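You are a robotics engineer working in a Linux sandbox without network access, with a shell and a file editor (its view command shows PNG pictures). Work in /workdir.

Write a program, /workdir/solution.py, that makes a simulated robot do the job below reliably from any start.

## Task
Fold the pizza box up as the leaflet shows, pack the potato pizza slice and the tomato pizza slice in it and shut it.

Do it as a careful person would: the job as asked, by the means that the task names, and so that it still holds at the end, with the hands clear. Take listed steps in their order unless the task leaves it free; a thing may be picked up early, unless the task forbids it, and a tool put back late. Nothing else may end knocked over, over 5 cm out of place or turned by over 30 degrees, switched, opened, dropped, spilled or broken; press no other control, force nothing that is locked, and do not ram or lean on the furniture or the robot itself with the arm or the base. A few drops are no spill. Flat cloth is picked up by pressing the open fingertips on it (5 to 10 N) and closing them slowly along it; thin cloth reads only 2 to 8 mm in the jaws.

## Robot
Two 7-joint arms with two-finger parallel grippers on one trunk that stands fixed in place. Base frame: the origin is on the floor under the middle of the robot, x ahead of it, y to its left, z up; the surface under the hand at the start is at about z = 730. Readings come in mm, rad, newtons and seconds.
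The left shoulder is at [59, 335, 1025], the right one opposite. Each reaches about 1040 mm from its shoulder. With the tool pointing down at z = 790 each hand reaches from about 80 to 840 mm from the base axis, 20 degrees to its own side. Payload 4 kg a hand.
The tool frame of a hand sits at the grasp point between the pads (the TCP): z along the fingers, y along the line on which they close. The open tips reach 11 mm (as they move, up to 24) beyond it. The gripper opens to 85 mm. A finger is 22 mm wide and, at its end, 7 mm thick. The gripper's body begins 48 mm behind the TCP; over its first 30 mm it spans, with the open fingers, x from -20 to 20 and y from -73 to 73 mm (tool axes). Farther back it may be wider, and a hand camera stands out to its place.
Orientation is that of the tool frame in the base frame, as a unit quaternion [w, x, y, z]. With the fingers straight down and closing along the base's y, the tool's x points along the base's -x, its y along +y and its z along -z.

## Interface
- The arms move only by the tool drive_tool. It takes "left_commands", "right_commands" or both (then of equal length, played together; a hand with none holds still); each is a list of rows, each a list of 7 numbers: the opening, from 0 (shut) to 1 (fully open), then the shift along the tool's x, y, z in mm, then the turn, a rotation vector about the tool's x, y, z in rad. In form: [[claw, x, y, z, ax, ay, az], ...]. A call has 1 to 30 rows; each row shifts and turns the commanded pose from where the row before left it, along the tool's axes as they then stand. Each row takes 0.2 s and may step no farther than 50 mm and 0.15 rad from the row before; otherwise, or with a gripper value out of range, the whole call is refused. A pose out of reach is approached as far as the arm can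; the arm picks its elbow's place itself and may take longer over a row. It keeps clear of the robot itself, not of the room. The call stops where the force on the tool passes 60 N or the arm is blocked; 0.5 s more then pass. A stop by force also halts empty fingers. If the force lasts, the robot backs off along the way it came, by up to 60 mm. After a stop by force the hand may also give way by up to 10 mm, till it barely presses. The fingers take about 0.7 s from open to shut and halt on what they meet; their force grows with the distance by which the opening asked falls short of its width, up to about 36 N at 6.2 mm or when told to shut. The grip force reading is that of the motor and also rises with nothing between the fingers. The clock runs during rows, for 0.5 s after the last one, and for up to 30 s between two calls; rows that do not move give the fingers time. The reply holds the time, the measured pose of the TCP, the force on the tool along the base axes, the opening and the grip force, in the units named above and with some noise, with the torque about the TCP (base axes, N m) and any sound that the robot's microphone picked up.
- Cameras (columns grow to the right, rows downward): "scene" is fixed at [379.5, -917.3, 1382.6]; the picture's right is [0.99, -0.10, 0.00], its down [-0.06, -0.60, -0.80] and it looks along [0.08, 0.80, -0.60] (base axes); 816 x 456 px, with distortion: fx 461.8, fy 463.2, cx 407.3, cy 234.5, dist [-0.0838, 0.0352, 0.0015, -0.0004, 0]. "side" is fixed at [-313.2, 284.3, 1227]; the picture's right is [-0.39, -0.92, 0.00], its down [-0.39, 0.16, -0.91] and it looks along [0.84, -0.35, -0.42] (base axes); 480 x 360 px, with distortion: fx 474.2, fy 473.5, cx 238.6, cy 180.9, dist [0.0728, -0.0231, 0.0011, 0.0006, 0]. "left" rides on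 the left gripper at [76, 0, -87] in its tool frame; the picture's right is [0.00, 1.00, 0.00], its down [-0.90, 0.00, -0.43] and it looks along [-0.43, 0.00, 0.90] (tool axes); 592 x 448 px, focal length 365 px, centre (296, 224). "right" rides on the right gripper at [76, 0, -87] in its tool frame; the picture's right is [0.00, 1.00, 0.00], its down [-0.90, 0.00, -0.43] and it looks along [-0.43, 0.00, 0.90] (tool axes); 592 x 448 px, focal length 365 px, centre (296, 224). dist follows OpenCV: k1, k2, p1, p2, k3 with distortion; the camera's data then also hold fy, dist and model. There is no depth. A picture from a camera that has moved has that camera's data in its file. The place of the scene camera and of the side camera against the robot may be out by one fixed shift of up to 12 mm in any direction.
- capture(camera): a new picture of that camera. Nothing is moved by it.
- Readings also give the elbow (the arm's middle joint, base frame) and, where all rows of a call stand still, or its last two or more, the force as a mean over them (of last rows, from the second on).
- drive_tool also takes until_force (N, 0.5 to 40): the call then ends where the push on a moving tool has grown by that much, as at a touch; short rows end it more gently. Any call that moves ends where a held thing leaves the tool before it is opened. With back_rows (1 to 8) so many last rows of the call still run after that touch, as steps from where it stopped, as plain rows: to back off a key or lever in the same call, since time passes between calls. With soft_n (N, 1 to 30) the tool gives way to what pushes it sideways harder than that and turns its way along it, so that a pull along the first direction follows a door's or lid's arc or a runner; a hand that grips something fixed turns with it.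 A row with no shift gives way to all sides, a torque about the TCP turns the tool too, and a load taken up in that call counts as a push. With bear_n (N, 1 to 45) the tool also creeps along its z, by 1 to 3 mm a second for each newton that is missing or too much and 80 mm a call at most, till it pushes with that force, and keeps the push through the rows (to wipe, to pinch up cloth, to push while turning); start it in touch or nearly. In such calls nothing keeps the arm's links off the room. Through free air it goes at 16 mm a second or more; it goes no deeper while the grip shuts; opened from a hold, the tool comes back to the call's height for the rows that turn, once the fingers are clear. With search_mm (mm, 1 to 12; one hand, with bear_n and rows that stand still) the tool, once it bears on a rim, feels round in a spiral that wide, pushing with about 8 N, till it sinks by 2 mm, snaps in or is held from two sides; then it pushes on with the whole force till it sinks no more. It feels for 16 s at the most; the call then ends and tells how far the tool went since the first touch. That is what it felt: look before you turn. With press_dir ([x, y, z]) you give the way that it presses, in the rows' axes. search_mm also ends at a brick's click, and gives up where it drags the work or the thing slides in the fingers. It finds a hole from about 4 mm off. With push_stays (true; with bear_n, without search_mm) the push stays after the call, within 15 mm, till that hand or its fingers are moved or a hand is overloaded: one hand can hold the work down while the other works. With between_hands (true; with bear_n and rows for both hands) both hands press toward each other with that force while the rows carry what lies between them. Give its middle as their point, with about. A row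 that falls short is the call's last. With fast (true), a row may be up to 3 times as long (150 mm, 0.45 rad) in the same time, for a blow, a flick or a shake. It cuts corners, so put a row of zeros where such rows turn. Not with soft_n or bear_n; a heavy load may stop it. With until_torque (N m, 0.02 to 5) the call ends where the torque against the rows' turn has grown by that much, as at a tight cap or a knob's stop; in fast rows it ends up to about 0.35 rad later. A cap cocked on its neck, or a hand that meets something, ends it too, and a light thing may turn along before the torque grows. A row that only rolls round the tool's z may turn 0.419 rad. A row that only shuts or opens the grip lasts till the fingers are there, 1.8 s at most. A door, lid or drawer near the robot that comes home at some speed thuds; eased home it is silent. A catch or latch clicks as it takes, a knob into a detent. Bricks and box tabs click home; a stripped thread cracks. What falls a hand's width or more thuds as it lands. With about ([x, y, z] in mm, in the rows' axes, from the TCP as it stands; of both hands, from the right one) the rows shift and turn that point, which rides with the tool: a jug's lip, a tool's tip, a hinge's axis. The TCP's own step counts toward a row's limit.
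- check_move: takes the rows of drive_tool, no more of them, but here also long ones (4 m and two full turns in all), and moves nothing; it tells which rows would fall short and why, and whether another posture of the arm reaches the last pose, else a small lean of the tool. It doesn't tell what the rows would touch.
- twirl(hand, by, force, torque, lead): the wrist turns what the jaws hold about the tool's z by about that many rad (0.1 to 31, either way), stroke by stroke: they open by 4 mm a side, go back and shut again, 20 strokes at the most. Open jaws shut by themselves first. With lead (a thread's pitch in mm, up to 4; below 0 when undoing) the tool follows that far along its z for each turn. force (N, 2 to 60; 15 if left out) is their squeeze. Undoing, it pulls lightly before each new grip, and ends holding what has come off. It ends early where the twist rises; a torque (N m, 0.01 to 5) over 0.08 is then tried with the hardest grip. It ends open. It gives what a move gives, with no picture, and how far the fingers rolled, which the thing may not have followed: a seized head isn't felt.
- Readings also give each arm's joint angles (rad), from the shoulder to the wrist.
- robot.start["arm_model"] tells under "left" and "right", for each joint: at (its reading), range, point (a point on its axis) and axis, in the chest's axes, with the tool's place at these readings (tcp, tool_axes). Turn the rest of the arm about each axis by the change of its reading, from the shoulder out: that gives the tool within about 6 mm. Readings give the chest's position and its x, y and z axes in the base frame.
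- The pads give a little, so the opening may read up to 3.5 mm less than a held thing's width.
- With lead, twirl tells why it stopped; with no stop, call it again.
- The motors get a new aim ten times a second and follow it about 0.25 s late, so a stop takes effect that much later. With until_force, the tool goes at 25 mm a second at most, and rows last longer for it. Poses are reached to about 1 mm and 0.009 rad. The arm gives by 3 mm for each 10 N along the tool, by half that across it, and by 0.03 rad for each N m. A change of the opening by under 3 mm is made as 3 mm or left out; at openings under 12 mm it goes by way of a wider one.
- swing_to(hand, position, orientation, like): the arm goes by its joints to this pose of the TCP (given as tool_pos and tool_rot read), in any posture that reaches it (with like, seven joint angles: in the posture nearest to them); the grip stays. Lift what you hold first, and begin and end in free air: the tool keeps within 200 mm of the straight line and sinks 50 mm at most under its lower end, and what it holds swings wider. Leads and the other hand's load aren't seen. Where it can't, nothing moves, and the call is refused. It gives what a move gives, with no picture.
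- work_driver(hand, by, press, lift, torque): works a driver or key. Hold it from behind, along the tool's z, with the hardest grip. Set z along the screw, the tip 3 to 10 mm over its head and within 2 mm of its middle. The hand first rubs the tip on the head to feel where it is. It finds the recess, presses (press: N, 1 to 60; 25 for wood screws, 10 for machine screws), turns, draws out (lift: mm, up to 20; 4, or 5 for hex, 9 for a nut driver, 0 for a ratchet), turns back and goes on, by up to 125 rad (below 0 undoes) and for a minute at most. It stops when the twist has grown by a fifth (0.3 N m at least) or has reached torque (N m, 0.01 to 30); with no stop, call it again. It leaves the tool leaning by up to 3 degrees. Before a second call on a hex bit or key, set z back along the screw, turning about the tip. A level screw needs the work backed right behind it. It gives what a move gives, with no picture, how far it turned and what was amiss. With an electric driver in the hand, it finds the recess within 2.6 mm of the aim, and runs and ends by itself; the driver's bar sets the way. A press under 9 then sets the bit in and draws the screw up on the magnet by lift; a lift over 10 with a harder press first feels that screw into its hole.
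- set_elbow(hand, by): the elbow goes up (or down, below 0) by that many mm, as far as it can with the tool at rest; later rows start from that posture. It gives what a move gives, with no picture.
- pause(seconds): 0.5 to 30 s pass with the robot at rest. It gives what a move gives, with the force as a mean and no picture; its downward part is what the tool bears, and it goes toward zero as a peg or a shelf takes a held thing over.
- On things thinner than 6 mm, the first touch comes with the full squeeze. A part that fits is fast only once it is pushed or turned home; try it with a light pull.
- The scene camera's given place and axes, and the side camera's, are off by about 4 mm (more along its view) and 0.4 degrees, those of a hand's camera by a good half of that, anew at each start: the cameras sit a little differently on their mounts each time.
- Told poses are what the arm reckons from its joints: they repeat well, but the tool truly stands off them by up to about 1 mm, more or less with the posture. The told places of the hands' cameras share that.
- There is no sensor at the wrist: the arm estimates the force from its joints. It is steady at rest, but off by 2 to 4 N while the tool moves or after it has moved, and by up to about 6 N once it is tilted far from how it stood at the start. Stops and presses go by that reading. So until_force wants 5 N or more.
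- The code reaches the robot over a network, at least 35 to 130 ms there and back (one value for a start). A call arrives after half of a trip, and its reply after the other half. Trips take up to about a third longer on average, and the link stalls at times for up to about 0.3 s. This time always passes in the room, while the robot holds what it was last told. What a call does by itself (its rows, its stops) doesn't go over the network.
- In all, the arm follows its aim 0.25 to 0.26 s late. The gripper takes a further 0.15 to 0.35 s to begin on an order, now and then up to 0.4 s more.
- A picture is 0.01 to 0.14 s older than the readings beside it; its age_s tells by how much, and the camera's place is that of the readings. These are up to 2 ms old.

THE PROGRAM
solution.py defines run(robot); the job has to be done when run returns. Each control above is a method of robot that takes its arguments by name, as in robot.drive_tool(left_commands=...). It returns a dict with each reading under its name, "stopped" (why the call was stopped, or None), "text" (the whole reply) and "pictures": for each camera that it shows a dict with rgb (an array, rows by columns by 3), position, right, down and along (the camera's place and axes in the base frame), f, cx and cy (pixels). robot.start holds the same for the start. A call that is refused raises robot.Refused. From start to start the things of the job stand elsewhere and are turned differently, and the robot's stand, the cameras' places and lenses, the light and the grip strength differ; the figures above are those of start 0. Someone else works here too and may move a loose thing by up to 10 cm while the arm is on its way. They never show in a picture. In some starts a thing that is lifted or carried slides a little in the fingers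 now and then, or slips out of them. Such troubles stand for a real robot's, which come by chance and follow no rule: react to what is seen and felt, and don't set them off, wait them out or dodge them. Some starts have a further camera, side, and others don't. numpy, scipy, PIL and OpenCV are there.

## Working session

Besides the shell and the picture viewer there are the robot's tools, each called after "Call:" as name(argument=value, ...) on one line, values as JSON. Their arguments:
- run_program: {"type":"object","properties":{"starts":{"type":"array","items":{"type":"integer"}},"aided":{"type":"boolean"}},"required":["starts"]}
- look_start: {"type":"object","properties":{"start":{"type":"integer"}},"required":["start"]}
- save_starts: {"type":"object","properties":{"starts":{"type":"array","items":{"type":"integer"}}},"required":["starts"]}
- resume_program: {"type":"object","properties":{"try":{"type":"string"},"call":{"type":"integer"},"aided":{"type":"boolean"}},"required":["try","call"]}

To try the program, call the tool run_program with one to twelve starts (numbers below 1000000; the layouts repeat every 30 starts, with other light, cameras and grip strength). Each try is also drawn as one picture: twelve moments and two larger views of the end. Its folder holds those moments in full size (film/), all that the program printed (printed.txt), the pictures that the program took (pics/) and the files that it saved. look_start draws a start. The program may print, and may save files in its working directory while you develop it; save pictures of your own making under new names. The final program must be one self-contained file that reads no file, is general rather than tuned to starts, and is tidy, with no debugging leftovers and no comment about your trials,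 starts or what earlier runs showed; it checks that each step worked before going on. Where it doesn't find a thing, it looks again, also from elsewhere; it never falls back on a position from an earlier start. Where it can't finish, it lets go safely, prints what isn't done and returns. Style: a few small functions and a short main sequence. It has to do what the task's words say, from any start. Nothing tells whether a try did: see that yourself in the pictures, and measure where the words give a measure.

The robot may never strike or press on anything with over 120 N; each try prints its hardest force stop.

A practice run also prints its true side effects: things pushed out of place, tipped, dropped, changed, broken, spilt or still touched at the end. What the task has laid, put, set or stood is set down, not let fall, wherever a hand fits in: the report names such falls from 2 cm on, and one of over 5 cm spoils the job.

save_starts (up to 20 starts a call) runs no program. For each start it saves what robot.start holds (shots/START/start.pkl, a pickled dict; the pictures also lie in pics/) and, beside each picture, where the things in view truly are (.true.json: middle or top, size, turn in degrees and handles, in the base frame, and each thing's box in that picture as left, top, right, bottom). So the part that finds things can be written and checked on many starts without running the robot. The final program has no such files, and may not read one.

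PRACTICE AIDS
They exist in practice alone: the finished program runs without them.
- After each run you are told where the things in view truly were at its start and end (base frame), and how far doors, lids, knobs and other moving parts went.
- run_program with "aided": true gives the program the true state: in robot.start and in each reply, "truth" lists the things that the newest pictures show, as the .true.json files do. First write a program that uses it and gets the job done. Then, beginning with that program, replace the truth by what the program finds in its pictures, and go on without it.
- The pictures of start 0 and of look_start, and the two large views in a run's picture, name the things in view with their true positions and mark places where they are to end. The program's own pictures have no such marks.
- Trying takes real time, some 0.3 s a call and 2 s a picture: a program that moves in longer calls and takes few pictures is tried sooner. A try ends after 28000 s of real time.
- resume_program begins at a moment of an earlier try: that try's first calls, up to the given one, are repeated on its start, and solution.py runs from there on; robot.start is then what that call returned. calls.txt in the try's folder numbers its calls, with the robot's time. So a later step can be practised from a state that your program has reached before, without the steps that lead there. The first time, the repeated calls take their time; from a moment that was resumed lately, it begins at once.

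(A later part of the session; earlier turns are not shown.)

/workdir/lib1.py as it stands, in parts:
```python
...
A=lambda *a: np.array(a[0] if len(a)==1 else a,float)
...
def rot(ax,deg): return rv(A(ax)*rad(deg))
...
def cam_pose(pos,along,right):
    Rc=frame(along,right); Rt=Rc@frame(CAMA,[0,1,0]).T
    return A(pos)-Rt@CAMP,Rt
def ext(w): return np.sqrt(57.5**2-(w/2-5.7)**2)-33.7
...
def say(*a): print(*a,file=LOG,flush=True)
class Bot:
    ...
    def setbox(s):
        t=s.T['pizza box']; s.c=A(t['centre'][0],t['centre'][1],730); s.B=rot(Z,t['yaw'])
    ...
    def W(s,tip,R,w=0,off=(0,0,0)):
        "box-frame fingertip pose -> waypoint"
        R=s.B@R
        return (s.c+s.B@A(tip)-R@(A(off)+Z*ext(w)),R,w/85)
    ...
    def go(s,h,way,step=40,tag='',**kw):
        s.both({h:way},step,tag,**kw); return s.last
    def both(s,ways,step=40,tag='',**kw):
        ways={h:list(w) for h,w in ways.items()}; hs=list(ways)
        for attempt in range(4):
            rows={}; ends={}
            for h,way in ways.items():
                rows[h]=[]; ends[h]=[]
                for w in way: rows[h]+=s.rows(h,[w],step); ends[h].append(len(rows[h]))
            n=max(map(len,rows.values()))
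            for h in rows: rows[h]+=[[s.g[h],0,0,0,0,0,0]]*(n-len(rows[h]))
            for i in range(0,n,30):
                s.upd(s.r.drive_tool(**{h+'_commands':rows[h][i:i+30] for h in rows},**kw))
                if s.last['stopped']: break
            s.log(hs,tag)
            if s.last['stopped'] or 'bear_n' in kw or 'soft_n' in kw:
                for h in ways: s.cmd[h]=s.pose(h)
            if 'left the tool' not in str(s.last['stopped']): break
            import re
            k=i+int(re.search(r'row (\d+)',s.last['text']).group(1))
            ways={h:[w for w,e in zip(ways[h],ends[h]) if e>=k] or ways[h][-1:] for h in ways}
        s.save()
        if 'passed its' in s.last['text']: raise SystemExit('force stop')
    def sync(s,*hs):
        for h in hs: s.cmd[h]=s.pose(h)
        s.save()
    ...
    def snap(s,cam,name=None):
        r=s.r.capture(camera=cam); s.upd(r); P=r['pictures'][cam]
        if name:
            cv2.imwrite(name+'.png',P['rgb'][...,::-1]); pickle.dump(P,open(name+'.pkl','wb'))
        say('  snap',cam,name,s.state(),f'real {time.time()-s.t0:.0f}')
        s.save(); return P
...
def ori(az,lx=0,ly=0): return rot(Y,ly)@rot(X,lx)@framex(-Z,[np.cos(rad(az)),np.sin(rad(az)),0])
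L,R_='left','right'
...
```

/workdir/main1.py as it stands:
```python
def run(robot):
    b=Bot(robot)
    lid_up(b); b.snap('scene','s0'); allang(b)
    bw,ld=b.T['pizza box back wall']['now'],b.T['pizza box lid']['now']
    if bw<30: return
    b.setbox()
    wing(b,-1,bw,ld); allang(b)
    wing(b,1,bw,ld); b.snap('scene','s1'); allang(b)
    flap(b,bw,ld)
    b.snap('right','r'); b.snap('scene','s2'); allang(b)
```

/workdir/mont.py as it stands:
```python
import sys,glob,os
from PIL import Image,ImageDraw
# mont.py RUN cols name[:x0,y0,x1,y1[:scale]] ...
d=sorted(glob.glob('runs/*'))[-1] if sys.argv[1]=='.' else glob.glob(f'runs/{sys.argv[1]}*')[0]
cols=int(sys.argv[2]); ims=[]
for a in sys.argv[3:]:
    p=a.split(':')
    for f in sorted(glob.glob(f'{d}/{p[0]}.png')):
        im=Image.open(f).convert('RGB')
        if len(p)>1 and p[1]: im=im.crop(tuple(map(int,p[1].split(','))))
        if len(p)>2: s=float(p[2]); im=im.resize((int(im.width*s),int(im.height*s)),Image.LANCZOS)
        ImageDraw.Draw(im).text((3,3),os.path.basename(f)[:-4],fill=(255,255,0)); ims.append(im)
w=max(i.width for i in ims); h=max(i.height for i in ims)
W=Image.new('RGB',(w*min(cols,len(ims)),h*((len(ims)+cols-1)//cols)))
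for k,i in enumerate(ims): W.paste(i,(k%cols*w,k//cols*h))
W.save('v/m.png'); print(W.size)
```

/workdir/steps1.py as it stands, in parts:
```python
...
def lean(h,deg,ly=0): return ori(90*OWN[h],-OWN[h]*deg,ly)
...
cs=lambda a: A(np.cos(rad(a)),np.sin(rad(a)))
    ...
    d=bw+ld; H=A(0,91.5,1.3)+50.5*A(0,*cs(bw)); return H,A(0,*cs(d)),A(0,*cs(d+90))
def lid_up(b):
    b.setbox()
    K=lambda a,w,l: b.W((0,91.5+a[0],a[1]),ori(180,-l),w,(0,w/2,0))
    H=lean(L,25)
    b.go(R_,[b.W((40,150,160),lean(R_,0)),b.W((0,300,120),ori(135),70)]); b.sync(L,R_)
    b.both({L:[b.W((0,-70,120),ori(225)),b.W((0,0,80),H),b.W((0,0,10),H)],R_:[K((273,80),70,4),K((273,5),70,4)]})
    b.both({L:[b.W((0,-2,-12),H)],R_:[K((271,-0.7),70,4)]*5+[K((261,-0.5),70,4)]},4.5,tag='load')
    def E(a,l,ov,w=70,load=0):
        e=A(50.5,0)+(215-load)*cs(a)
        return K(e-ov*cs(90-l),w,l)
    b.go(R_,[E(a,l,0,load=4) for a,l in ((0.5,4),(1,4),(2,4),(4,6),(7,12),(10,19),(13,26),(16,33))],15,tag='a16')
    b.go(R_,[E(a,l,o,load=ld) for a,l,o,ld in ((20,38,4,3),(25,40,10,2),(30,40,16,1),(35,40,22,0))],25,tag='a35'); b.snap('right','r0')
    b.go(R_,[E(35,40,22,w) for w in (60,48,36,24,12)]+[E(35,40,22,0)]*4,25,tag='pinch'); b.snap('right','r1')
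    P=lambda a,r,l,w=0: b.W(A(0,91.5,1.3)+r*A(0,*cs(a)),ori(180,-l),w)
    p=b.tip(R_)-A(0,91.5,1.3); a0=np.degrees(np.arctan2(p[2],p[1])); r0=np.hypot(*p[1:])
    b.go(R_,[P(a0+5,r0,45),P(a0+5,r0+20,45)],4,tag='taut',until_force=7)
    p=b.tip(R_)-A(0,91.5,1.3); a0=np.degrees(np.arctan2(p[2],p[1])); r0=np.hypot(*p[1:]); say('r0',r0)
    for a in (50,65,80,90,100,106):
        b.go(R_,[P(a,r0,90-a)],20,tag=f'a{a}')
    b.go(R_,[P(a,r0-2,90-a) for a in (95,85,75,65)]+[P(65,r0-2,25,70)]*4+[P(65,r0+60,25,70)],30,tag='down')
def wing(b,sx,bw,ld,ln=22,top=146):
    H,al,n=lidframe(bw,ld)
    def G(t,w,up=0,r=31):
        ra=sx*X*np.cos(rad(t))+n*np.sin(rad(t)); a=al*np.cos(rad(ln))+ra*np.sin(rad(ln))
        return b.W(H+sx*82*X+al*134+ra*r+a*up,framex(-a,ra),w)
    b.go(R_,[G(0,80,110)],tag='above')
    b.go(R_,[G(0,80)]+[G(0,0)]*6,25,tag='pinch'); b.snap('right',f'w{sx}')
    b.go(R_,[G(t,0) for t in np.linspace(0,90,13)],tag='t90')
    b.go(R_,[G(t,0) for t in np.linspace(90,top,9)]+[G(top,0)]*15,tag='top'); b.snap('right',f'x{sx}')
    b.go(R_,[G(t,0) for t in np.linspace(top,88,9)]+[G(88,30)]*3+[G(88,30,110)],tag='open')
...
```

Call:
resume_program(try="030_start8", call=93, aided=true)

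```text
start 8: the program ran to its end; ended at 209 s after 18 calls; force stops 0; side effects: pizza box is still touched; picture: runs/033_start8/film.png
truly, at the start (base frame, mm): pizza box middle [477.0, -117.0, 731.0], turned 177.0 degrees; potato pizza slice middle [441.0, 232.0, 754.0], turned -17.0 degrees; pizza box inside top [477.0, -119.0, 733.0], turned 177.0 degrees; tomato pizza slice middle [526.0, 202.0, 754.0], turned -22.0 degrees; small serving board middle [483.0, 217.0, 736.0], turned -19.0 degrees; pizza box inner wall middle [486.0, 56.0, 731.0], turned to 0.0 degrees (shut 90.0, open 0.0); pizza box left side middle [588.0, -123.0, 731.0], turned to 0.0 degrees (shut 90.0, open 0.0); pizza box back wall middle [471.0, -234.0, 731.0], turned to -0.0 degrees (shut 90.0, open 0.0); pizza box left back ear middle [582.0, -239.0, 731.0], turned to 0.0 degrees (shut 90.0, open 0.0); pizza box wall top middle [484.0, 28.0, 731.0], turned to -0.0 degrees (shut 90.0, open 0.0); pizza box front wall middle [483.0, 0.0, 731.0], turned to -0.0 degrees (shut 90.0, open 0.0); pizza box right side middle [365.0, -111.0, 731.0], turned to 0.0 degrees (shut 90.0, open 0.0); pizza box left front ear middle [594.0, -5.0, 731.0], turned to -0.0 degrees (shut 90.0, open 0.0); pizza box right back ear middle [360.0, -228.0, 731.0], turned to 0.0 degrees (shut 90.0, open 0.0); pizza box lid middle [465.0, -345.0, 731.0], turned to 0.0 degrees (shut 90.0, open 0.0); pizza box right front ear middle [371.0, 6.0, 731.0], turned to -0.0 degrees (shut 90.0, open 0.0)
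truly, at the end (base frame, mm): pizza box middle [480.0, -112.0, 731.0], turned 177.0 degrees; potato pizza slice middle [441.0, 232.0, 754.0], turned -17.0 degrees; pizza box inside top [480.0, -114.0, 733.0], turned 177.0 degrees; tomato pizza slice middle [526.0, 202.0, 754.0], turned -22.0 degrees; pizza box right side middle [393.0, -108.0, 757.0], turned to 88.8 degrees (shut 90.0, open 0.0); pizza box left side middle [567.0, -116.0, 757.0], turned to 88.8 degrees (shut 90.0, open 0.0); pizza box inner wall middle [484.0, -28.0, 758.0], turned to 100.2 degrees (shut 90.0, open 0.0); pizza box wall top middle [484.0, -24.0, 782.0], turned to 78.8 degrees (shut 90.0, open 0.0); pizza box front wall middle [484.0, -20.0, 757.0], turned to 89.5 degrees (shut 90.0, open 0.0); pizza box right back ear middle [416.0, -200.0, 757.0], turned to 85.4 degrees (shut 90.0, open 0.0); pizza box left back ear middle [535.0, -207.0, 757.0], turned to 82.3 degrees (shut 90.0, open 0.0); pizza box left front ear middle [542.0, -27.0, 757.0], turned to 89.6 degrees (shut 90.0, open 0.0); pizza box back wall middle [474.0, -229.0, 731.0], turned to -0.0 degrees (shut 90.0, open 0.0); pizza box lid middle [469.0, -340.0, 736.0], turned to 2.7 degrees (shut 90.0, open 0.0); pizza box right lid wing middle [367.0, -338.0, 736.0], turned to 0.2 degrees (shut 90.0, open 0.0); pizza box left lid wing middle [570.0, -348.0, 736.0], turned to 0.1 degrees (shut 90.0, open 0.0)
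truly, parts that move: pizza box inner wall turns from 90 (shut) to 0 (open) degrees: 0 at the start, 0 to 100.2 on the way, 100.2 at the end; pizza box left side turns from 90 (shut) to 0 (open) degrees: 0 at the start, 0 to 88.8 on the way, 88.8 at the end; pizza box back wall turns from 90 (shut) to 0 (open) degrees: -0 at the start, -0.2 to 5.4 on the way, -0 at the end; pizza box left back ear turns from 90 (shut) to 0 (open) degrees: 0 at the start, 0 to 82.3 on the way, 82.3 at the end; pizza box wall top turns from 90 (shut) to 0 (open) degrees: -0 at the start, -0 to 78.9 on the way, 78.8 at the end; pizza box front wall turns from 90 (shut) to 0 (open) degrees: -0 at the start, -0 to 89.5 on the way, 89.5 at the end; pizza box right side turns from 90 (shut) to 0 (open) degrees: 0 at the start, 0 to 88.8 on the way, 88.8 at the end; pizza box left front ear turns from 90 (shut) to 0 (open) degrees: -0 at the start, -0 to 89.6 on the way, 89.6 at the end
```

```bash
cd /workdir; ./lg
```

```text
resumed from /workdir/runs/030_start8/state.pkl
[182.1]  R t(-0,301,122) e(-0,1,2) F(0,0,2) w69.8 |0,0,2 y177 WT=79 IW=100 FW=90 LFE=90 RFE=90 LS=89 RS=89 RBE=85
[185.6]  L t(0,-0,10) e(0,-0,-0) F(0,-3,0) w0.0 R t(-0,330,7) e(-0,1,0) F(1,0,1) w69.8 |0,0,2 y177 LBE=82
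[188.0] load L t(-0,0,7) e(0,2,19) F(8,-9,29) w0.0 R t(0,321,3) e(0,4,1) F(0,5,1) w71.0 |0,0,1 y177
[190.2] a16 R t(0,319,79) e(0,3,2) F(2,5,2) w71.0 |-1,-0,1 y177 FL=1 LID=9 BW=5
[191.5] a35 R t(0,278,130) e(0,1,1) F(2,4,3) w70.6 |-1,-0,1 y177 FL=65 LID=20 BW=2
[193.9] pinch R t(0,304,107) e(0,0,1) F(1,3,4) w0.0 |-1,-0,1 y177 FL=70 BW=4 LID=17
[195.8] taut R t(1,297,122) e(1,-15,-13) F(3,-0,2) w0.0 |-1,-14,2 y177 BW=-0 FL=37 LID=1 stopped in row 5 (right hand): the held thing left the tool
[197.6] taut R t(0,312,136) e(0,0,1) F(1,0,1) w0.0 |-1,-14,1 y177 LID=3
r0 258.33006319797136
[199.1] a50 R t(0,258,200) e(0,0,1) F(2,1,2) w0.0 |-1,-14,1 y177
[200.5] a65 R t(0,201,236) e(0,0,1) F(0,1,1) w0.0 |-1,-14,1 y177
[201.8] a80 R t(-1,137,256) e(-0,0,1) F(2,-0,0) w0.0 |-1,-14,1 y177
[203.0] a90 R t(0,91,260) e(0,-0,1) F(2,-0,0) w0.0 |-1,-14,1 y177
[204.2] a100 R t(-0,47,256) e(-0,-0,0) F(1,-1,1) w0.0 |-1,-14,1 y177
[205.1] a106 R t(0,20,249) e(0,0,-0) F(1,0,-0) w0.0 |-1,-14,1 y177
[208.7] down R t(1,227,291) e(1,1,1) F(1,0,1) w70.6 |-1,-14,1 y177
ANG LS=89 RS=89 LFE=90 RFE=90 LBE=82 RBE=85 FW=90 WT=79 IW=100 BW=-0 LID=3 LW=0 RW=0 FL=36
15:21
```

```bash
cd /workdir; python - <<'E'
s=open('steps1.py').read()
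i=s.index("def lid_up"); j=s.index("    P=lambda a,r,l,w=0: b.W(A(0,91.5")
s=s[:i]+'''def lid_up(b):
    b.setbox()
    K=lambda a,w,l: b.W((0,142+a[0],a[1]),ori(180,-l),w,(0,w/2,0))
    F=lambda a,l=0: b.W((0,142+a[0],a[1]),ori(180,-l),0,(0,-6.5,0))
    H=lean(L,25)
    b.go(R_,[b.W((40,150,160),lean(R_,0)),b.W((0,300,120),ori(135),0)]); b.sync(L,R_)
    b.both({L:[b.W((0,-70,120),ori(225)),b.W((0,0,80),H),b.W((0,0,10),H)],R_:[F((223,80)),F((223,5))]})
    b.both({L:[b.W((0,-2,-12),H)],R_:[F((221,-1))]*5+[F((211.5,-0.5))]},4.5,tag='load')
    b.go(R_,[F(211.5*cs(a)) for a in (0.5,1,2,4,7,10,14,18,22)],15,tag='a22')
    b.go(R_,[F(211.5*cs(a)) for a in (26,30,34,38,42,45)],15,tag='a45')
    b.go(R_,[F(213*cs(35)),F(222*cs(25)),F((240,90))],25,tag='back')
    b.go(R_,[K((250,60),85,50),K((225,10),85,50),K((195,10),85,50)],25,tag='under'); b.snap('right','r0')
    b.go(R_,[K(193*cs(a),85,50) for a in (10,18,26,32)],25,tag='a35')
    b.go(R_,[K(193*cs(32),w,50) for w in (70,56,42,28,14)]+[K(193*cs(32),0,50)]*4,25,tag='pinch'); b.snap('right','r1')
'''+s[j:]
open('steps1.py','w').write(s)
E
cat lib1.py steps1.py main1.py > solution.py
```

```text
(no output)
```

Call:
resume_program(try="030_start8", call=93, aided=true)

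```text
start 8: the program ran to its end; ended at 218 s after 20 calls; force stops 0; side effects: pizza box is still touched; picture: runs/034_start8/film.png
truly, at the start (base frame, mm): pizza box middle [477.0, -117.0, 731.0], turned 177.0 degrees; potato pizza slice middle [441.0, 232.0, 754.0], turned -17.0 degrees; pizza box inside top [477.0, -119.0, 733.0], turned 177.0 degrees; tomato pizza slice middle [526.0, 202.0, 754.0], turned -22.0 degrees; small serving board middle [483.0, 217.0, 736.0], turned -19.0 degrees; pizza box inner wall middle [486.0, 56.0, 731.0], turned to 0.0 degrees (shut 90.0, open 0.0); pizza box left side middle [588.0, -123.0, 731.0], turned to 0.0 degrees (shut 90.0, open 0.0); pizza box back wall middle [471.0, -234.0, 731.0], turned to -0.0 degrees (shut 90.0, open 0.0); pizza box left back ear middle [582.0, -239.0, 731.0], turned to 0.0 degrees (shut 90.0, open 0.0); pizza box wall top middle [484.0, 28.0, 731.0], turned to -0.0 degrees (shut 90.0, open 0.0); pizza box front wall middle [483.0, 0.0, 731.0], turned to -0.0 degrees (shut 90.0, open 0.0); pizza box right side middle [365.0, -111.0, 731.0], turned to 0.0 degrees (shut 90.0, open 0.0); pizza box left front ear middle [594.0, -5.0, 731.0], turned to -0.0 degrees (shut 90.0, open 0.0); pizza box right back ear middle [360.0, -228.0, 731.0], turned to 0.0 degrees (shut 90.0, open 0.0); pizza box lid middle [465.0, -345.0, 731.0], turned to 0.0 degrees (shut 90.0, open 0.0); pizza box right front ear middle [371.0, 6.0, 731.0], turned to -0.0 degrees (shut 90.0, open 0.0)
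truly, at the end (base frame, mm): pizza box middle [478.0, -124.0, 731.0], turned 177.0 degrees; potato pizza slice middle [441.0, 232.0, 754.0], turned -17.0 degrees; pizza box inside top [478.0, -126.0, 733.0], turned 177.0 degrees; tomato pizza slice middle [526.0, 202.0, 754.0], turned -22.0 degrees; pizza box inner wall middle [482.0, -39.0, 758.0], turned to 100.2 degrees (shut 90.0, open 0.0); pizza box left side middle [565.0, -128.0, 757.0], turned to 88.6 degrees (shut 90.0, open 0.0); pizza box wall top middle [482.0, -36.0, 782.0], turned to 78.8 degrees (shut 90.0, open 0.0); pizza box front wall middle [482.0, -32.0, 757.0], turned to 89.5 degrees (shut 90.0, open 0.0); pizza box right side middle [391.0, -120.0, 757.0], turned to 88.8 degrees (shut 90.0, open 0.0); pizza box left front ear middle [540.0, -38.0, 757.0], turned to 89.6 degrees (shut 90.0, open 0.0); pizza box left back ear middle [533.0, -217.0, 757.0], turned to 85.0 degrees (shut 90.0, open 0.0); pizza box right back ear middle [415.0, -211.0, 757.0], turned to 87.5 degrees (shut 90.0, open 0.0); pizza box back wall middle [473.0, -238.0, 742.0], turned to 25.7 degrees (shut 90.0, open 0.0); pizza box lid flap middle [465.0, -409.0, 878.0], turned to 0.0 degrees (shut 90.0, open 0.0); pizza box lid middle [469.0, -327.0, 809.0], turned to 14.3 degrees (shut 90.0, open 0.0); pizza box right lid wing middle [367.0, -325.0, 811.0], turned to 0.1 degrees (shut 90.0, open 0.0)
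truly, parts that move: pizza box inner wall turns from 90 (shut) to 0 (open) degrees: 0 at the start, 0 to 100.2 on the way, 100.2 at the end; pizza box left side turns from 90 (shut) to 0 (open) degrees: 0 at the start, 0 to 88.8 on the way, 88.6 at the end; pizza box back wall turns from 90 (shut) to 0 (open) degrees: -0 at the start, -0.2 to 83.5 on the way, 25.7 at the end; pizza box left back ear turns from 90 (shut) to 0 (open) degrees: 0 at the start, 0 to 89.1 on the way, 85 at the end; pizza box wall top turns from 90 (shut) to 0 (open) degrees: -0 at the start, -0 to 78.9 on the way, 78.8 at the end; pizza box front wall turns from 90 (shut) to 0 (open) degrees: -0 at the start, -0 to 89.5 on the way, 89.5 at the end; pizza box right side turns from 90 (shut) to 0 (open) degrees: 0 at the start, 0 to 88.8 on the way, 88.8 at the end; pizza box left front ear turns from 90 (shut) to 0 (open) degrees: -0 at the start, -0 to 89.6 on the way, 89.6 at the end
```

```bash
cd /workdir; ./lg
```

```text
resumed from /workdir/runs/030_start8/state.pkl
[182.1]  R t(-0,301,122) e(-0,1,2) F(1,0,2) w0.0 |0,0,2 y177 WT=79 IW=100 FW=90 LFE=90 RFE=90 LS=89 RS=89 RBE=85
[186.4]  L t(1,0,11) e(1,0,1) F(-0,-3,-1) w0.0 R t(-0,372,5) e(-0,0,0) F(0,0,1) w0.0 |0,0,2 y177 LBE=82
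[188.7] load L t(0,0,7) e(0,2,19) F(8,-9,30) w0.0 R t(0,363,0) e(0,2,1) F(-0,4,2) w0.0 |0,0,1 y177
[191.1] a22 R t(1,348,80) e(1,3,1) F(1,7,2) w0.0 |-1,-0,1 y177 FL=3 BW=7 LID=12
[192.8] a45 R t(1,300,151) e(1,2,1) F(1,4,4) w0.0 |-1,-0,1 y177 FL=5 BW=0 LID=43
[194.6] back R t(0,389,90) e(0,1,0) F(1,1,0) w0.0 |-1,1,1 y177 FL=1 LID=11
[197.5] under R t(0,310,42) e(0,1,-0) F(2,1,2) w85.0 |-1,1,1 y177
[200.1] a35 R t(-0,279,135) e(-0,1,-0) F(2,1,1) w85.0 |-1,1,1 y177 LID=27 BW=5
[202.5] pinch R t(-1,305,101) e(-1,-0,-1) F(3,-3,2) w2.7 |-1,1,1 y177 FL=10 LID=24
[205.1] taut R t(-0,297,119) e(-0,-15,-10) F(3,-0,1) w2.7 |-2,4,1 y177 FL=9 LID=28 BW=7 stopped in row 10 (right hand): touch
r0 237.27473202728433
[207.6] a50 R t(1,243,183) e(1,-1,-0) F(2,2,-1) w3.1 |-2,2,4 y177 tilt1 FL=-7 BW=20 LID=36
[208.9] a65 R t(1,191,216) e(1,-1,-0) F(1,1,-1) w3.1 |-2,2,4 y177 tilt1 LBE=84 BW=35
[210.3] a80 R t(1,131,234) e(1,-2,-1) F(-0,2,-2) w3.1 |-3,2,3 y177 tilt1 RBE=86 BW=53 LBE=86 LID=33
[211.4] a90 R t(1,90,237) e(1,-2,-1) F(-0,2,-0) w3.1 |-3,2,3 y177 tilt1 BW=64 RBE=88 LBE=87 LID=32
[212.6] a100 R t(1,49,234) e(2,-2,-1) F(-0,1,-1) w3.1 |-3,1,3 y177 tilt1 BW=77 RBE=88 LBE=88 LID=30
[213.5] a106 R t(1,25,227) e(1,-1,-2) F(-1,1,-1) w3.1 |-3,1,2 y177 BW=84
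[217.8] down R t(1,215,270) e(1,-3,-1) F(2,-0,1) w70.6 |0,-2,1 y177 LBE=85 RBE=88 BW=26 FL=0 LID=14
ANG LS=89 RS=89 LFE=90 RFE=90 LBE=85 RBE=88 FW=90 WT=79 IW=100 BW=26 LID=14 LW=0 RW=0 FL=0
15:24
```

```bash
cd /workdir; python - <<'E'
s=open('steps1.py').read()
i=s.index("    for a in (50,65,80,90,100,106):"); j=s.index("def wing(")
s=s[:i]+'''    for a in (50,65,80,90,100,106,112,116):
        b.go(R_,[P(a,r0,84-a)],20,tag=f'a{a}')
    b.go(R_,[P(116,r0,84-116)]*10,tag='hold')
    Q=lambda a,r,w: b.W(A(0,91.5,1.3)+r*A(0,*cs(a)),ori(180,a-84),w,(0,w/2,0))
    b.go(R_,[Q(108,r0,0),Q(100,r0,0),Q(98,r0,40),Q(95,r0,80),Q(95,r0,80)],30,tag='open')
    for a in (85,75,65,55): b.go(R_,[Q(a,r0,80)],30,tag=f'a{a}')
    b.go(R_,[Q(55,r0+70,80)],30,tag='off')
'''+s[j:]
open('steps1.py','w').write(s)
E
cat lib1.py steps1.py main1.py > solution.py
```

```text
(no output)
```

Call:
resume_program(try="030_start8", call=93, aided=true)

```text
start 8: the program ran to its end; ended at 224 s after 28 calls; force stops 0; side effects: pizza box is still touched; picture: runs/035_start8/film.png
truly, at the start (base frame, mm): pizza box middle [477.0, -117.0, 731.0], turned 177.0 degrees; potato pizza slice middle [441.0, 232.0, 754.0], turned -17.0 degrees; pizza box inside top [477.0, -119.0, 733.0], turned 177.0 degrees; tomato pizza slice middle [526.0, 202.0, 754.0], turned -22.0 degrees; small serving board middle [483.0, 217.0, 736.0], turned -19.0 degrees; pizza box inner wall middle [486.0, 56.0, 731.0], turned to 0.0 degrees (shut 90.0, open 0.0); pizza box left side middle [588.0, -123.0, 731.0], turned to 0.0 degrees (shut 90.0, open 0.0); pizza box back wall middle [471.0, -234.0, 731.0], turned to -0.0 degrees (shut 90.0, open 0.0); pizza box left back ear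 middle [582.0, -239.0, 731.0], turned to 0.0 degrees (shut 90.0, open 0.0); pizza box wall top middle [484.0, 28.0, 731.0], turned to -0.0 degrees (shut 90.0, open 0.0); pizza box front wall middle [483.0, 0.0, 731.0], turned to -0.0 degrees (shut 90.0, open 0.0); pizza box right side middle [365.0, -111.0, 731.0], turned to 0.0 degrees (shut 90.0, open 0.0); pizza box left front ear middle [594.0, -5.0, 731.0], turned to -0.0 degrees (shut 90.0, open 0.0); pizza box right back ear middle [360.0, -228.0, 731.0], turned to 0.0 degrees (shut 90.0, open 0.0); pizza box lid middle [465.0, -345.0, 731.0], turned to 0.0 degrees (shut 90.0, open 0.0); pizza box right front ear middle [371.0, 6.0, 731.0], turned to -0.0 degrees (shut 90.0, open 0.0)
truly, at the end (base frame, mm): pizza box middle [480.0, -128.0, 731.0], turned 177.0 degrees; potato pizza slice middle [441.0, 232.0, 754.0], turned -17.0 degrees; pizza box inside top [480.0, -129.0, 733.0], turned 177.0 degrees; tomato pizza slice middle [526.0, 202.0, 754.0], turned -22.0 degrees; pizza box inner wall middle [484.0, -43.0, 758.0], turned to 100.2 degrees (shut 90.0, open 0.0); pizza box front wall middle [484.0, -36.0, 757.0], turned to 89.5 degrees (shut 90.0, open 0.0); pizza box wall top middle [484.0, -39.0, 782.0], turned to 78.8 degrees (shut 90.0, open 0.0); pizza box right side middle [393.0, -123.0, 757.0], turned to 88.7 degrees (shut 90.0, open 0.0); pizza box left side middle [567.0, -132.0, 757.0], turned to 88.7 degrees (shut 90.0, open 0.0); pizza box right front ear middle [426.0, -36.0, 757.0], turned to 89.6 degrees (shut 90.0, open 0.0); pizza box left front ear middle [542.0, -42.0, 757.0], turned to 89.6 degrees (shut 90.0, open 0.0); pizza box right back ear middle [416.0, -215.0, 757.0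], turned to 85.4 degrees (shut 90.0, open 0.0); pizza box left back ear middle [534.0, -222.0, 757.0], turned to 82.2 degrees (shut 90.0, open 0.0); pizza box back wall middle [474.0, -244.0, 731.0], turned to 0.1 degrees (shut 90.0, open 0.0); pizza box lid middle [469.0, -356.0, 732.0], turned to -0.1 degrees (shut 90.0, open 0.0); pizza box right lid wing middle [367.0, -354.0, 732.0], turned to 0.1 degrees (shut 90.0, open 0.0)
truly, parts that move: pizza box inner wall turns from 90 (shut) to 0 (open) degrees: 0 at the start, 0 to 100.2 on the way, 100.2 at the end; pizza box left side turns from 90 (shut) to 0 (open) degrees: 0 at the start, 0 to 88.8 on the way, 88.7 at the end; pizza box back wall turns from 90 (shut) to 0 (open) degrees: -0 at the start, -0.2 to 0.1 on the way, 0.1 at the end; pizza box left back ear turns from 90 (shut) to 0 (open) degrees: 0 at the start, 0 to 82.3 on the way, 82.2 at the end; pizza box wall top turns from 90 (shut) to 0 (open) degrees: -0 at the start, -0 to 78.9 on the way, 78.8 at the end; pizza box front wall turns from 90 (shut) to 0 (open) degrees: -0 at the start, -0 to 89.5 on the way, 89.5 at the end; pizza box right side turns from 90 (shut) to 0 (open) degrees: 0 at the start, 0 to 88.8 on the way, 88.7 at the end; pizza box left front ear turns from 90 (shut) to 0 (open) degrees: -0 at the start, -0 to 89.6 on the way, 89.6 at the end
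```

```bash
cd /workdir; ./lg | tail -n +10
```

```text
[202.1] pinch R t(-0,306,102) e(0,-0,-0) F(3,0,2) w0.0 |-1,1,1 y177
[205.1] taut R t(-0,313,131) e(-0,-0,0) F(3,-0,1) w0.0 |-1,1,1 y177
r0 256.4122376953512
[206.7] a50 R t(1,255,199) e(1,-1,1) F(2,2,2) w0.0 |-1,1,1 y177
[208.0] a65 R t(-1,199,235) e(-1,-0,1) F(1,0,1) w0.0 |-1,1,1 y177
[209.4] a80 R t(-0,135,254) e(-0,-1,1) F(1,0,2) w0.0 |-1,1,1 y177
[210.7] a90 R t(-1,90,258) e(-1,-1,0) F(-0,0,1) w0.0 |-1,1,1 y177
[211.8] a100 R t(-1,46,255) e(-1,-1,1) F(1,-0,1) w0.0 |-1,1,1 y177
[212.8] a106 R t(-1,20,248) e(-1,-0,-0) F(2,-2,2) w0.0 |-1,1,1 y177
[213.8] a112 R t(-2,6,243) e(-2,11,4) F(0,-0,0) w0.0 da3 |-1,1,1 y177 right hand out of reach, approached as far as the arm can: row 2 (row 2: the arm would meet the other arm; short by 13.0 mm 
[214.5] a116 R t(-2,6,243) e(-1,29,12) F(-0,-1,-0) w0.0 da7 |-1,1,1 y177 right hand out of reach, approached as far as the arm can: row 1 (row 1: the arm would meet the other arm; short by 20.0 
[217.1] hold R t(-2,6,243) e(-1,29,12) F(0,-0,0) w0.0 da7 |-1,1,1 y177
[219.0] open R t(-2,59,255) e(-2,30,6) F(-0,-0,1) w80.0 da6 |-1,1,1 y177
[220.1] a85 R t(-1,104,257) e(-1,31,1) F(1,-1,-0) w80.0 da7 |-2,1,1 y177
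[221.1] a75 R t(-1,146,251) e(-0,29,-5) F(2,-1,0) w80.0 da7 |-2,1,1 y177
[222.2] a65 R t(-1,190,237) e(-0,29,-10) F(1,0,2) w80.0 da7 |-2,1,1 y177
[223.1] a55 R t(0,229,217) e(0,27,-15) F(2,-0,2) w80.0 da7 |-2,2,1 y177
[224.3] off R t(0,276,269) e(1,33,-20) F(2,-1,1) w80.0 da7 |-2,2,1 y177
ANG LS=89 RS=89 LFE=90 RFE=90 LBE=82 RBE=85 FW=90 WT=79 IW=100 BW=0 LID=-0 LW=0 RW=0 FL=-0
15:27
```

```bash
cd /workdir; ./lg | head -10; grep -n "out of reach" runs/035_start8/log.txt | head -1 | cut -c100-700
```

```text
resumed from /workdir/runs/030_start8/state.pkl
[182.1]  R t(0,301,121) e(0,1,1) F(1,0,2) w0.0 |0,0,2 y177 WT=79 IW=100 FW=90 LFE=90 RFE=90 LS=89 RS=89 RBE=85
[185.8]  L t(0,-1,10) e(1,-0,0) F(0,-3,-1) w0.0 R t(-1,371,6) e(-0,-1,1) F(1,0,2) w0.0 |0,0,2 y177 LBE=82
[188.2] load L t(-0,-0,7) e(-0,2,19) F(7,-9,29) w0.0 R t(-1,361,3) e(-0,1,3) F(1,2,4) w0.0 |0,0,1 y177
[191.3] a22 R t(0,345,80) e(0,-0,0) F(1,0,1) w0.0 |-0,1,1 y177
[193.1] a45 R t(-0,298,150) e(0,-0,1) F(1,-0,1) w0.0 |-0,1,1 y177
[194.9] back R t(0,388,90) e(0,-0,0) F(0,-0,1) w0.0 |-1,1,1 y177
[197.8] under R t(-1,309,43) e(-1,-0,0) F(2,2,2) w85.0 |-1,1,1 y177
[199.7] a35 R t(-0,278,135) e(-0,-0,0) F(1,-0,2) w85.0 |-1,1,1 y177
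[202.1] pinch R t(-0,306,102) e(0,-0,-0) F(3,0,2) w0.0 |-1,1,1 y177
ach, approached as far as the arm can: row 2 (row 2: the arm would meet the other arm; short by 13.0 mm and 0.052 rad)
```

```bash
cd /workdir; python - <<'E'
s=open('steps1.py').read()
s=s.replace("R_:[F((221,-1))]*5+[F((211.5,-0.5))]},4.5,tag='load')","R_:[F((221,-2.5))]*5+[F((210.5,-2))]},4.5,tag='load')")
s=s.replace("[F(211.5*cs(a)) for a in (0.5,1,2,4","[F(211*cs(a)) for a in (0,0.5,1,2,4")
s=s.replace("""    for a in (50,65,80,90,100,106,112,116):
        b.go(R_,[P(a,r0,84-a)],20,tag=f'a{a}')
    b.go(R_,[P(116,r0,84-116)]*10,tag='hold')
    Q=lambda a,r,w: b.W(A(0,91.5,1.3)+r*A(0,*cs(a)),ori(180,a-84),w,(0,w/2,0))
    b.go(R_,[Q(108,r0,0),""","""    for a in (50,65,80,90,100,106,110):
        b.go(R_,[P(a,r0,max(-16,84-a))],20,tag=f'a{a}')
    b.go(R_,[P(110,r0,-16)]*10,tag='hold')
    Q=lambda a,r,w: b.W(A(0,91.5,1.3)+r*A(0,*cs(a)),ori(180,min(16,a-84)),w,(0,w/2,0))
    b.go(R_,[Q(108,r0,0),""")
s=s.replace("""    H=lean(L,25)
    b.go(R_,[b.W((40,150""","""    H=lean(L,33)
    b.go(R_,[b.W((40,150""")
s=s.replace("b.W((0,0,80),H),b.W((0,0,10),H)],R_:[F(","b.W((0,10,100),H),b.W((0,25,12),H)],R_:[F(").replace("L:[b.W((0,-2,-12),H)]","L:[b.W((0,28,-10),H)]")
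open('steps1.py','w').write(s)
s=open('lib1.py').read()
s=s.replace("if s.last['stopped'] or 'bear_n' in kw","if s.last['stopped'] or 'out of reach' in s.last['text'] or 'bear_n' in kw")
open('lib1.py','w').write(s)
s=open('main1.py').read()
s=s.replace("bw<30","bw<20")
open('main1.py','w').write(s)
E
cat lib1.py steps1.py main1.py > solution.py
```

```text
(no output)
```

Call:
resume_program(try="030_start8", call=93, aided=true)

```text
start 8: the program ran to its end; ended at 275 s after 48 calls; force stops 0; side effects: pizza box is still touched; picture: runs/036_start8/film.png
truly, at the start (base frame, mm): pizza box middle [477.0, -117.0, 731.0], turned 177.0 degrees; potato pizza slice middle [441.0, 232.0, 754.0], turned -17.0 degrees; pizza box inside top [477.0, -119.0, 733.0], turned 177.0 degrees; tomato pizza slice middle [526.0, 202.0, 754.0], turned -22.0 degrees; small serving board middle [483.0, 217.0, 736.0], turned -19.0 degrees; pizza box inner wall middle [486.0, 56.0, 731.0], turned to 0.0 degrees (shut 90.0, open 0.0); pizza box left side middle [588.0, -123.0, 731.0], turned to 0.0 degrees (shut 90.0, open 0.0); pizza box back wall middle [471.0, -234.0, 731.0], turned to -0.0 degrees (shut 90.0, open 0.0); pizza box left back ear middle [582.0, -239.0, 731.0], turned to 0.0 degrees (shut 90.0, open 0.0); pizza box wall top middle [484.0, 28.0, 731.0], turned to -0.0 degrees (shut 90.0, open 0.0); pizza box front wall middle [483.0, 0.0, 731.0], turned to -0.0 degrees (shut 90.0, open 0.0); pizza box right side middle [365.0, -111.0, 731.0], turned to 0.0 degrees (shut 90.0, open 0.0); pizza box left front ear middle [594.0, -5.0, 731.0], turned to -0.0 degrees (shut 90.0, open 0.0); pizza box right back ear middle [360.0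, -228.0, 731.0], turned to 0.0 degrees (shut 90.0, open 0.0); pizza box lid middle [465.0, -345.0, 731.0], turned to 0.0 degrees (shut 90.0, open 0.0); pizza box right front ear middle [371.0, 6.0, 731.0], turned to -0.0 degrees (shut 90.0, open 0.0)
truly, at the end (base frame, mm): pizza box middle [483.0, -134.0, 731.0], turned 177.0 degrees; potato pizza slice middle [441.0, 232.0, 754.0], turned -17.0 degrees; pizza box inside top [483.0, -136.0, 733.0], turned 177.0 degrees; tomato pizza slice middle [526.0, 202.0, 754.0], turned -22.0 degrees; pizza box right side middle [396.0, -129.0, 757.0], turned to 88.6 degrees (shut 90.0, open 0.0); pizza box left side middle [570.0, -139.0, 757.0], turned to 88.6 degrees (shut 90.0, open 0.0); pizza box inner wall middle [487.0, -49.0, 758.0], turned to 100.4 degrees (shut 90.0, open 0.0); pizza box right back ear middle [419.0, -220.0, 757.0], turned to 87.2 degrees (shut 90.0, open 0.0); pizza box wall top middle [488.0, -46.0, 782.0], turned to 78.7 degrees (shut 90.0, open 0.0); pizza box left back ear middle [537.0, -228.0, 757.0], turned to 84.8 degrees (shut 90.0, open 0.0); pizza box front wall middle [488.0, -42.0, 757.0], turned to 89.5 degrees (shut 90.0, open 0.0); pizza box back wall middle [477.0, -247.0, 745.0], turned to 31.5 degrees (shut 90.0, open 0.0); pizza box lid flap middle [470.0, -380.0, 904.0], turned to 58.7 degrees (shut 90.0, open 0.0); pizza box left front ear middle [545.0, -49.0, 757.0], turned to 89.6 degrees (shut 90.0, open 0.0); pizza box lid middle [473.0, -327.0, 821.0], turned to 15.8 degrees (shut 90.0, open 0.0); pizza box right lid wing middle [388.0, -310.0, 837.0], turned to 80.9 degrees (shut 90.0, open 0.0)
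truly, parts that move: pizza box inner wall turns from 90 (shut) to 0 (open) degrees: 0 at the start, 0 to 100.4 on the way, 100.4 at the end; pizza box left side turns from 90 (shut) to 0 (open) degrees: 0 at the start, 0 to 88.8 on the way, 88.6 at the end; pizza box back wall turns from 90 (shut) to 0 (open) degrees: -0 at the start, -0.2 to 90.5 on the way, 31.5 at the end; pizza box left back ear turns from 90 (shut) to 0 (open) degrees: 0 at the start, 0 to 90 on the way, 84.8 at the end; pizza box wall top turns from 90 (shut) to 0 (open) degrees: -0 at the start, -0 to 78.9 on the way, 78.7 at the end; pizza box front wall turns from 90 (shut) to 0 (open) degrees: -0 at the start, -0 to 89.5 on the way, 89.5 at the end; pizza box right side turns from 90 (shut) to 0 (open) degrees: 0 at the start, 0 to 88.8 on the way, 88.6 at the end; pizza box left front ear turns from 90 (shut) to 0 (open) degrees: -0 at the start, -0 to 89.6 on the way, 89.6 at the end
```

```bash
cd /workdir; ./lg
```

```text
resumed from /workdir/runs/030_start8/state.pkl
[182.1]  R t(-0,301,122) e(-0,1,2) F(1,0,2) w0.0 |0,0,2 y177 WT=79 IW=100 FW=90 LFE=90 RFE=90 LS=89 RS=89 RBE=85
[185.8]  L t(1,25,11) e(1,-0,-1) F(-0,-3,-1) w0.0 R t(-1,372,5) e(-1,1,0) F(0,0,1) w0.0 |0,0,2 y177 LBE=82
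[188.2] load L t(-2,28,9) e(-2,0,19) F(6,-12,28) w0.0 R t(0,365,0) e(0,5,2) F(1,8,5) w0.0 |-2,3,1 y177
[190.8] a22 R t(0,350,81) e(0,5,2) F(0,9,3) w0.0 |-2,3,1 y177 FL=5 BW=6 LID=14
[192.5] a45 R t(0,302,152) e(1,3,2) F(2,5,5) w0.0 |-2,3,1 y177 FL=6 BW=0 LID=44
[194.3] back R t(1,389,90) e(1,-0,0) F(-0,0,1) w0.0 |-2,3,1 y177 FL=1 LID=11
[197.2] under R t(0,309,43) e(0,-0,0) F(2,1,1) w85.0 |-2,3,1 y177
[199.8] a35 R t(1,279,134) e(1,1,-1) F(2,1,1) w85.0 |-3,4,1 y177 BW=5 LID=27
[202.2] pinch R t(-0,305,101) e(-0,-1,-1) F(2,-3,2) w2.7 |-3,4,1 y177 FL=10 LID=24
[204.7] taut R t(-0,297,120) e(-0,-15,-10) F(1,0,2) w2.7 |-4,8,1 y177 FL=8 BW=8 LID=29 stopped in row 9 (right hand): touch
r0 237.40981326802927
[206.4] a50 R t(0,243,183) e(0,-1,-0) F(0,-0,-1) w3.1 |-3,7,4 y177 tilt1 FL=-2 BW=21 LID=36
[207.8] a65 R t(0,192,215) e(0,-0,-1) F(-1,0,-2) w3.1 |-4,7,4 y177 tilt1 LBE=84 BW=37
[209.1] a80 R t(0,132,233) e(0,-1,-1) F(-1,1,-2) w3.1 |-4,7,4 y177 tilt1 BW=55 RBE=87 LBE=86 LID=31
[210.3] a90 R t(0,91,237) e(0,-0,-2) F(-2,2,-3) w3.1 |-4,6,4 y177 tilt1 BW=67 RBE=88 LBE=88 LID=29
[211.4] a100 R t(1,50,233) e(1,-1,-2) F(-1,1,-2) w3.1 |-4,6,4 y177 tilt1 BW=79 RBE=89 LBE=89 LID=27
[212.4] a106 R t(1,26,227) e(1,-0,-2) F(-0,3,-1) w2.7 |-4,6,4 y177 tilt1 FL=-7 BW=88 LID=24
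[213.2] a110 R t(1,10,222) e(1,-0,-2) F(-2,2,-1) w2.7 |-4,6,4 y177 tilt2 FL=-11 BW=90 RBE=90 LBE=90 LID=26
[215.7] hold R t(1,10,222) e(1,-0,-2) F(-2,2,-2) w2.7 |-4,6,4 y177 tilt1
[218.7] open R t(2,31,229) e(2,-1,-1) F(-0,1,1) w80.3 |-4,5,1 y177 FL=-1 BW=75 RBE=88 LBE=88 LID=27
[219.7] a85 R t(2,71,236) e(2,-1,-1) F(1,-1,1) w80.3 |-4,5,1 y177 BW=67 LID=25
[220.6] a75 R t(2,113,236) e(2,-1,-1) F(0,-1,2) w80.3 |-4,5,1 y177 BW=59 RBE=88 LBE=87 LID=23
[221.6] a65 R t(2,152,229) e(2,-2,-0) F(1,-1,2) w80.3 |-4,5,1 y177 BW=51 LBE=86 LID=20
[222.5] a55 R t(1,192,215) e(1,-1,-1) F(0,-0,2) w80.3 |-4,5,1 y177 BW=43 LBE=85 LID=17
[223.7] off R t(2,232,272) e(2,-1,-0) F(1,0,1) w80.3 |-4,5,1 y177 BW=38 LID=16
ANG LS=89 RS=89 LFE=90 RFE=90 LBE=85 RBE=88 FW=90 WT=79 IW=100 BW=38 LID=16 LW=0 RW=0 FL=-0
[226.0] above R t(-136,263,229) e(19,-6,5) F(1,-1,2) w80.3 da3 |0,0,1 y177 right hand out of reach, approached as far as the arm can: row 5 (row 5: joint 6 at its end (1 is at the shoulder); sho
[228.8] pinch R t(-113,209,142) e(0,-0,1) F(3,-1,2) w2.7 |0,0,1 y177
[232.0] t90 R t(-83,184,160) e(-1,-1,1) F(-1,0,0) w3.1 |2,0,2 y178 LW=89
[237.4] top R t(-57,196,153) e(-1,1,2) F(-2,2,3) w3.1 |3,-1,4 y178 tilt2 LW=142 FL=-22 LID=19 BW=35
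[241.6] open R t(-84,211,268) e(0,1,2) F(1,0,0) w30.0 |4,0,1 y178 BW=39 FL=-9 LW=80 LID=14
ANG LS=89 RS=89 LFE=90 RFE=90 LBE=85 RBE=87 FW=90 WT=79 IW=100 BW=39 LID=14 LW=80 RW=0 FL=-9
[245.0] above R t(154,270,225) e(-0,1,1) F(1,1,2) w80.3 |4,0,1 y178
[247.8] pinch R t(113,210,143) e(0,0,2) F(2,0,4) w2.7 |4,0,1 y178 BW=40
[251.2] t90 R t(82,185,161) e(0,1,1) F(3,0,1) w3.1 |2,0,2 y177 RW=90 LID=13
[256.6] top R t(56,196,153) e(-0,0,1) F(3,-1,2) w3.1 |-2,-0,4 y176 tilt1 RW=143 FL=-22 LID=17 BW=36
[260.7] open R t(84,211,268) e(-1,1,1) F(1,1,1) w30.0 |-1,1,1 y177 BW=38 FL=-9 RW=81 LID=12
ANG LS=89 RS=89 LFE=90 RFE=90 LBE=85 RBE=87 FW=90 WT=79 IW=100 BW=38 LID=12 LW=80 RW=81 FL=-9
[263.8] above R t(-1,298,264) e(-1,1,2) F(2,-0,3) w69.8 |-1,1,1 y177
[266.4] pinch R t(-0,240,186) e(-0,0,1) F(1,0,1) w3.1 |-1,1,1 y177 FL=-0 BW=39 LID=15
[271.5] top R t(-1,278,117) e(-1,1,2) F(-2,-1,0) w2.7 |-2,3,1 y177 FL=109 LID=13 BW=18
[274.7] open R t(-0,213,256) e(-0,0,2) F(-0,0,0) w40.2 |-1,3,1 y177 BW=32 FL=59 LID=16
ANG LS=89 RS=89 LFE=90 RFE=90 LBE=85 RBE=87 FW=90 WT=79 IW=100 BW=32 LID=16 LW=80 RW=81 FL=59
15:34
```

```bash
cd /workdir; python mont.py . 2 s2:250,100,650,400:1.5 r s1:250,100,650,400:1.5 x1; tail -3 runs/036_start8/calls.txt
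```

```text
(1200, 900)
139 274.7 s drive_tool
140 274.7 s capture
141 274.8 s capture
```

View /workdir/v/m.png

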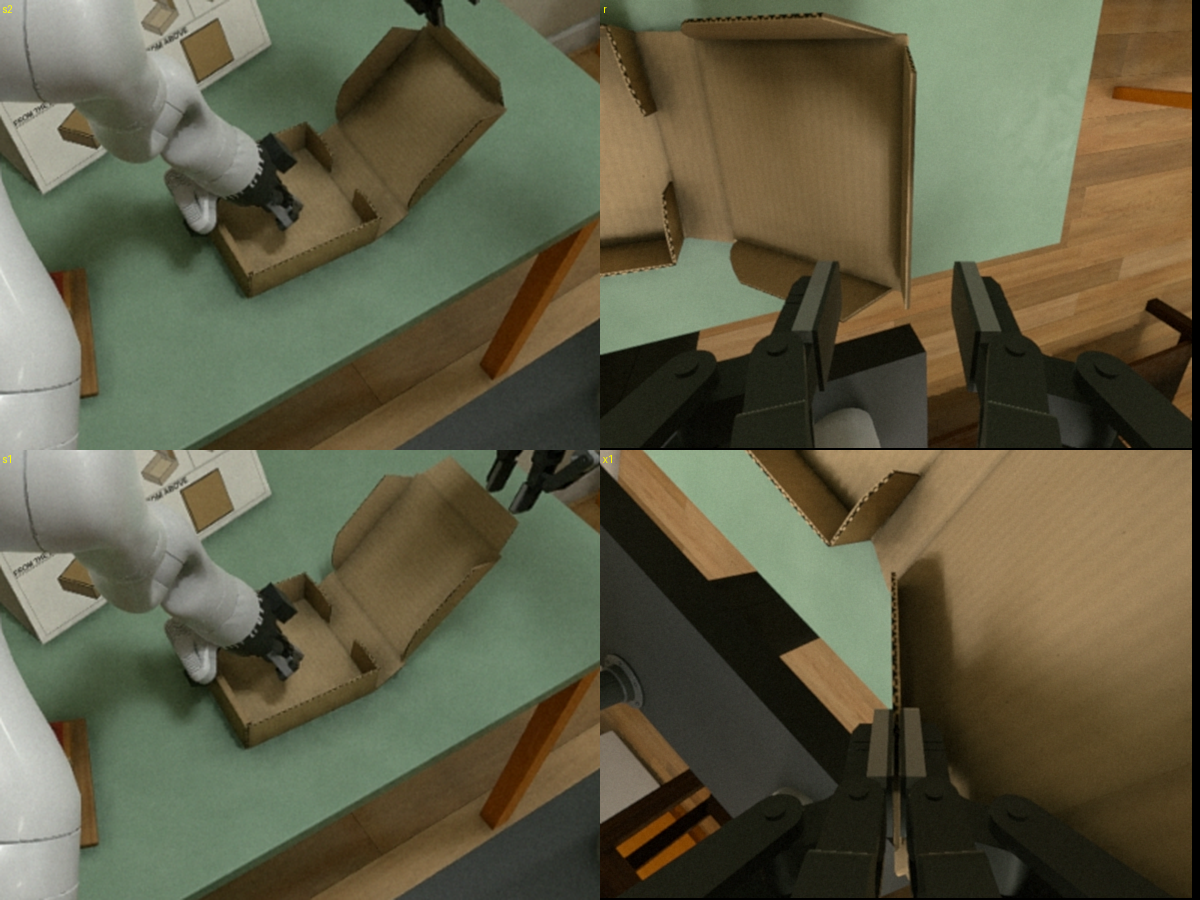

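```bash
cd /workdir; cat > main1.py <<'E'
def run(robot):
    b=Bot(robot); b.setbox()
    b.go(L,[b.W((0,25,15),lean(L,33)),b.W((0,-20,130),lean(L,10))]); b.sync(L)
    b.go(R_,[b.W((0,330,300),ori(180),0)])
    p,R=cam_pose((483,217,1010),-Z,-Y)
    b.go(L,[(b.c+A(0,200,250),b.B@ori(180),1),(p,R,1)]); b.snap('left','board')
    t=b.T['potato pizza slice']; say(t)
    c=A(t['centre']); R=rot(Z,t['yaw'])@ori(0)
    ax=0 if t['size'][0]>t['size'][1] else 90
    R=rot(Z,t['yaw']+ax)@ori(0)
    if R[:,0]@b.cmd[L][1][:,0]<0: R=rot(Z,180)@R
    G=lambda z,w: (A(c[0],c[1],730+z+ext(w)),R,w/85)
    b.go(L,[G(90,72),G(15,72)]); b.snap('left','g0')
    for w in (58,55,52,49):
        b.go(L,[G(15,w)]*4); say(w,b.last['left_grip_width'],b.last['left_gripper_force'])
    b.snap('left','g1')
    f0=b.r.pause(seconds=1)['left_contact_force']
    b.go(L,[G(60,49)],10); f1=b.r.pause(seconds=1)['left_contact_force']; b.snap('left','g2'); say(f0,f1,b.T['potato pizza slice'])
E
cat lib1.py steps1.py main1.py > solution.py
```

```text
(no output)
```

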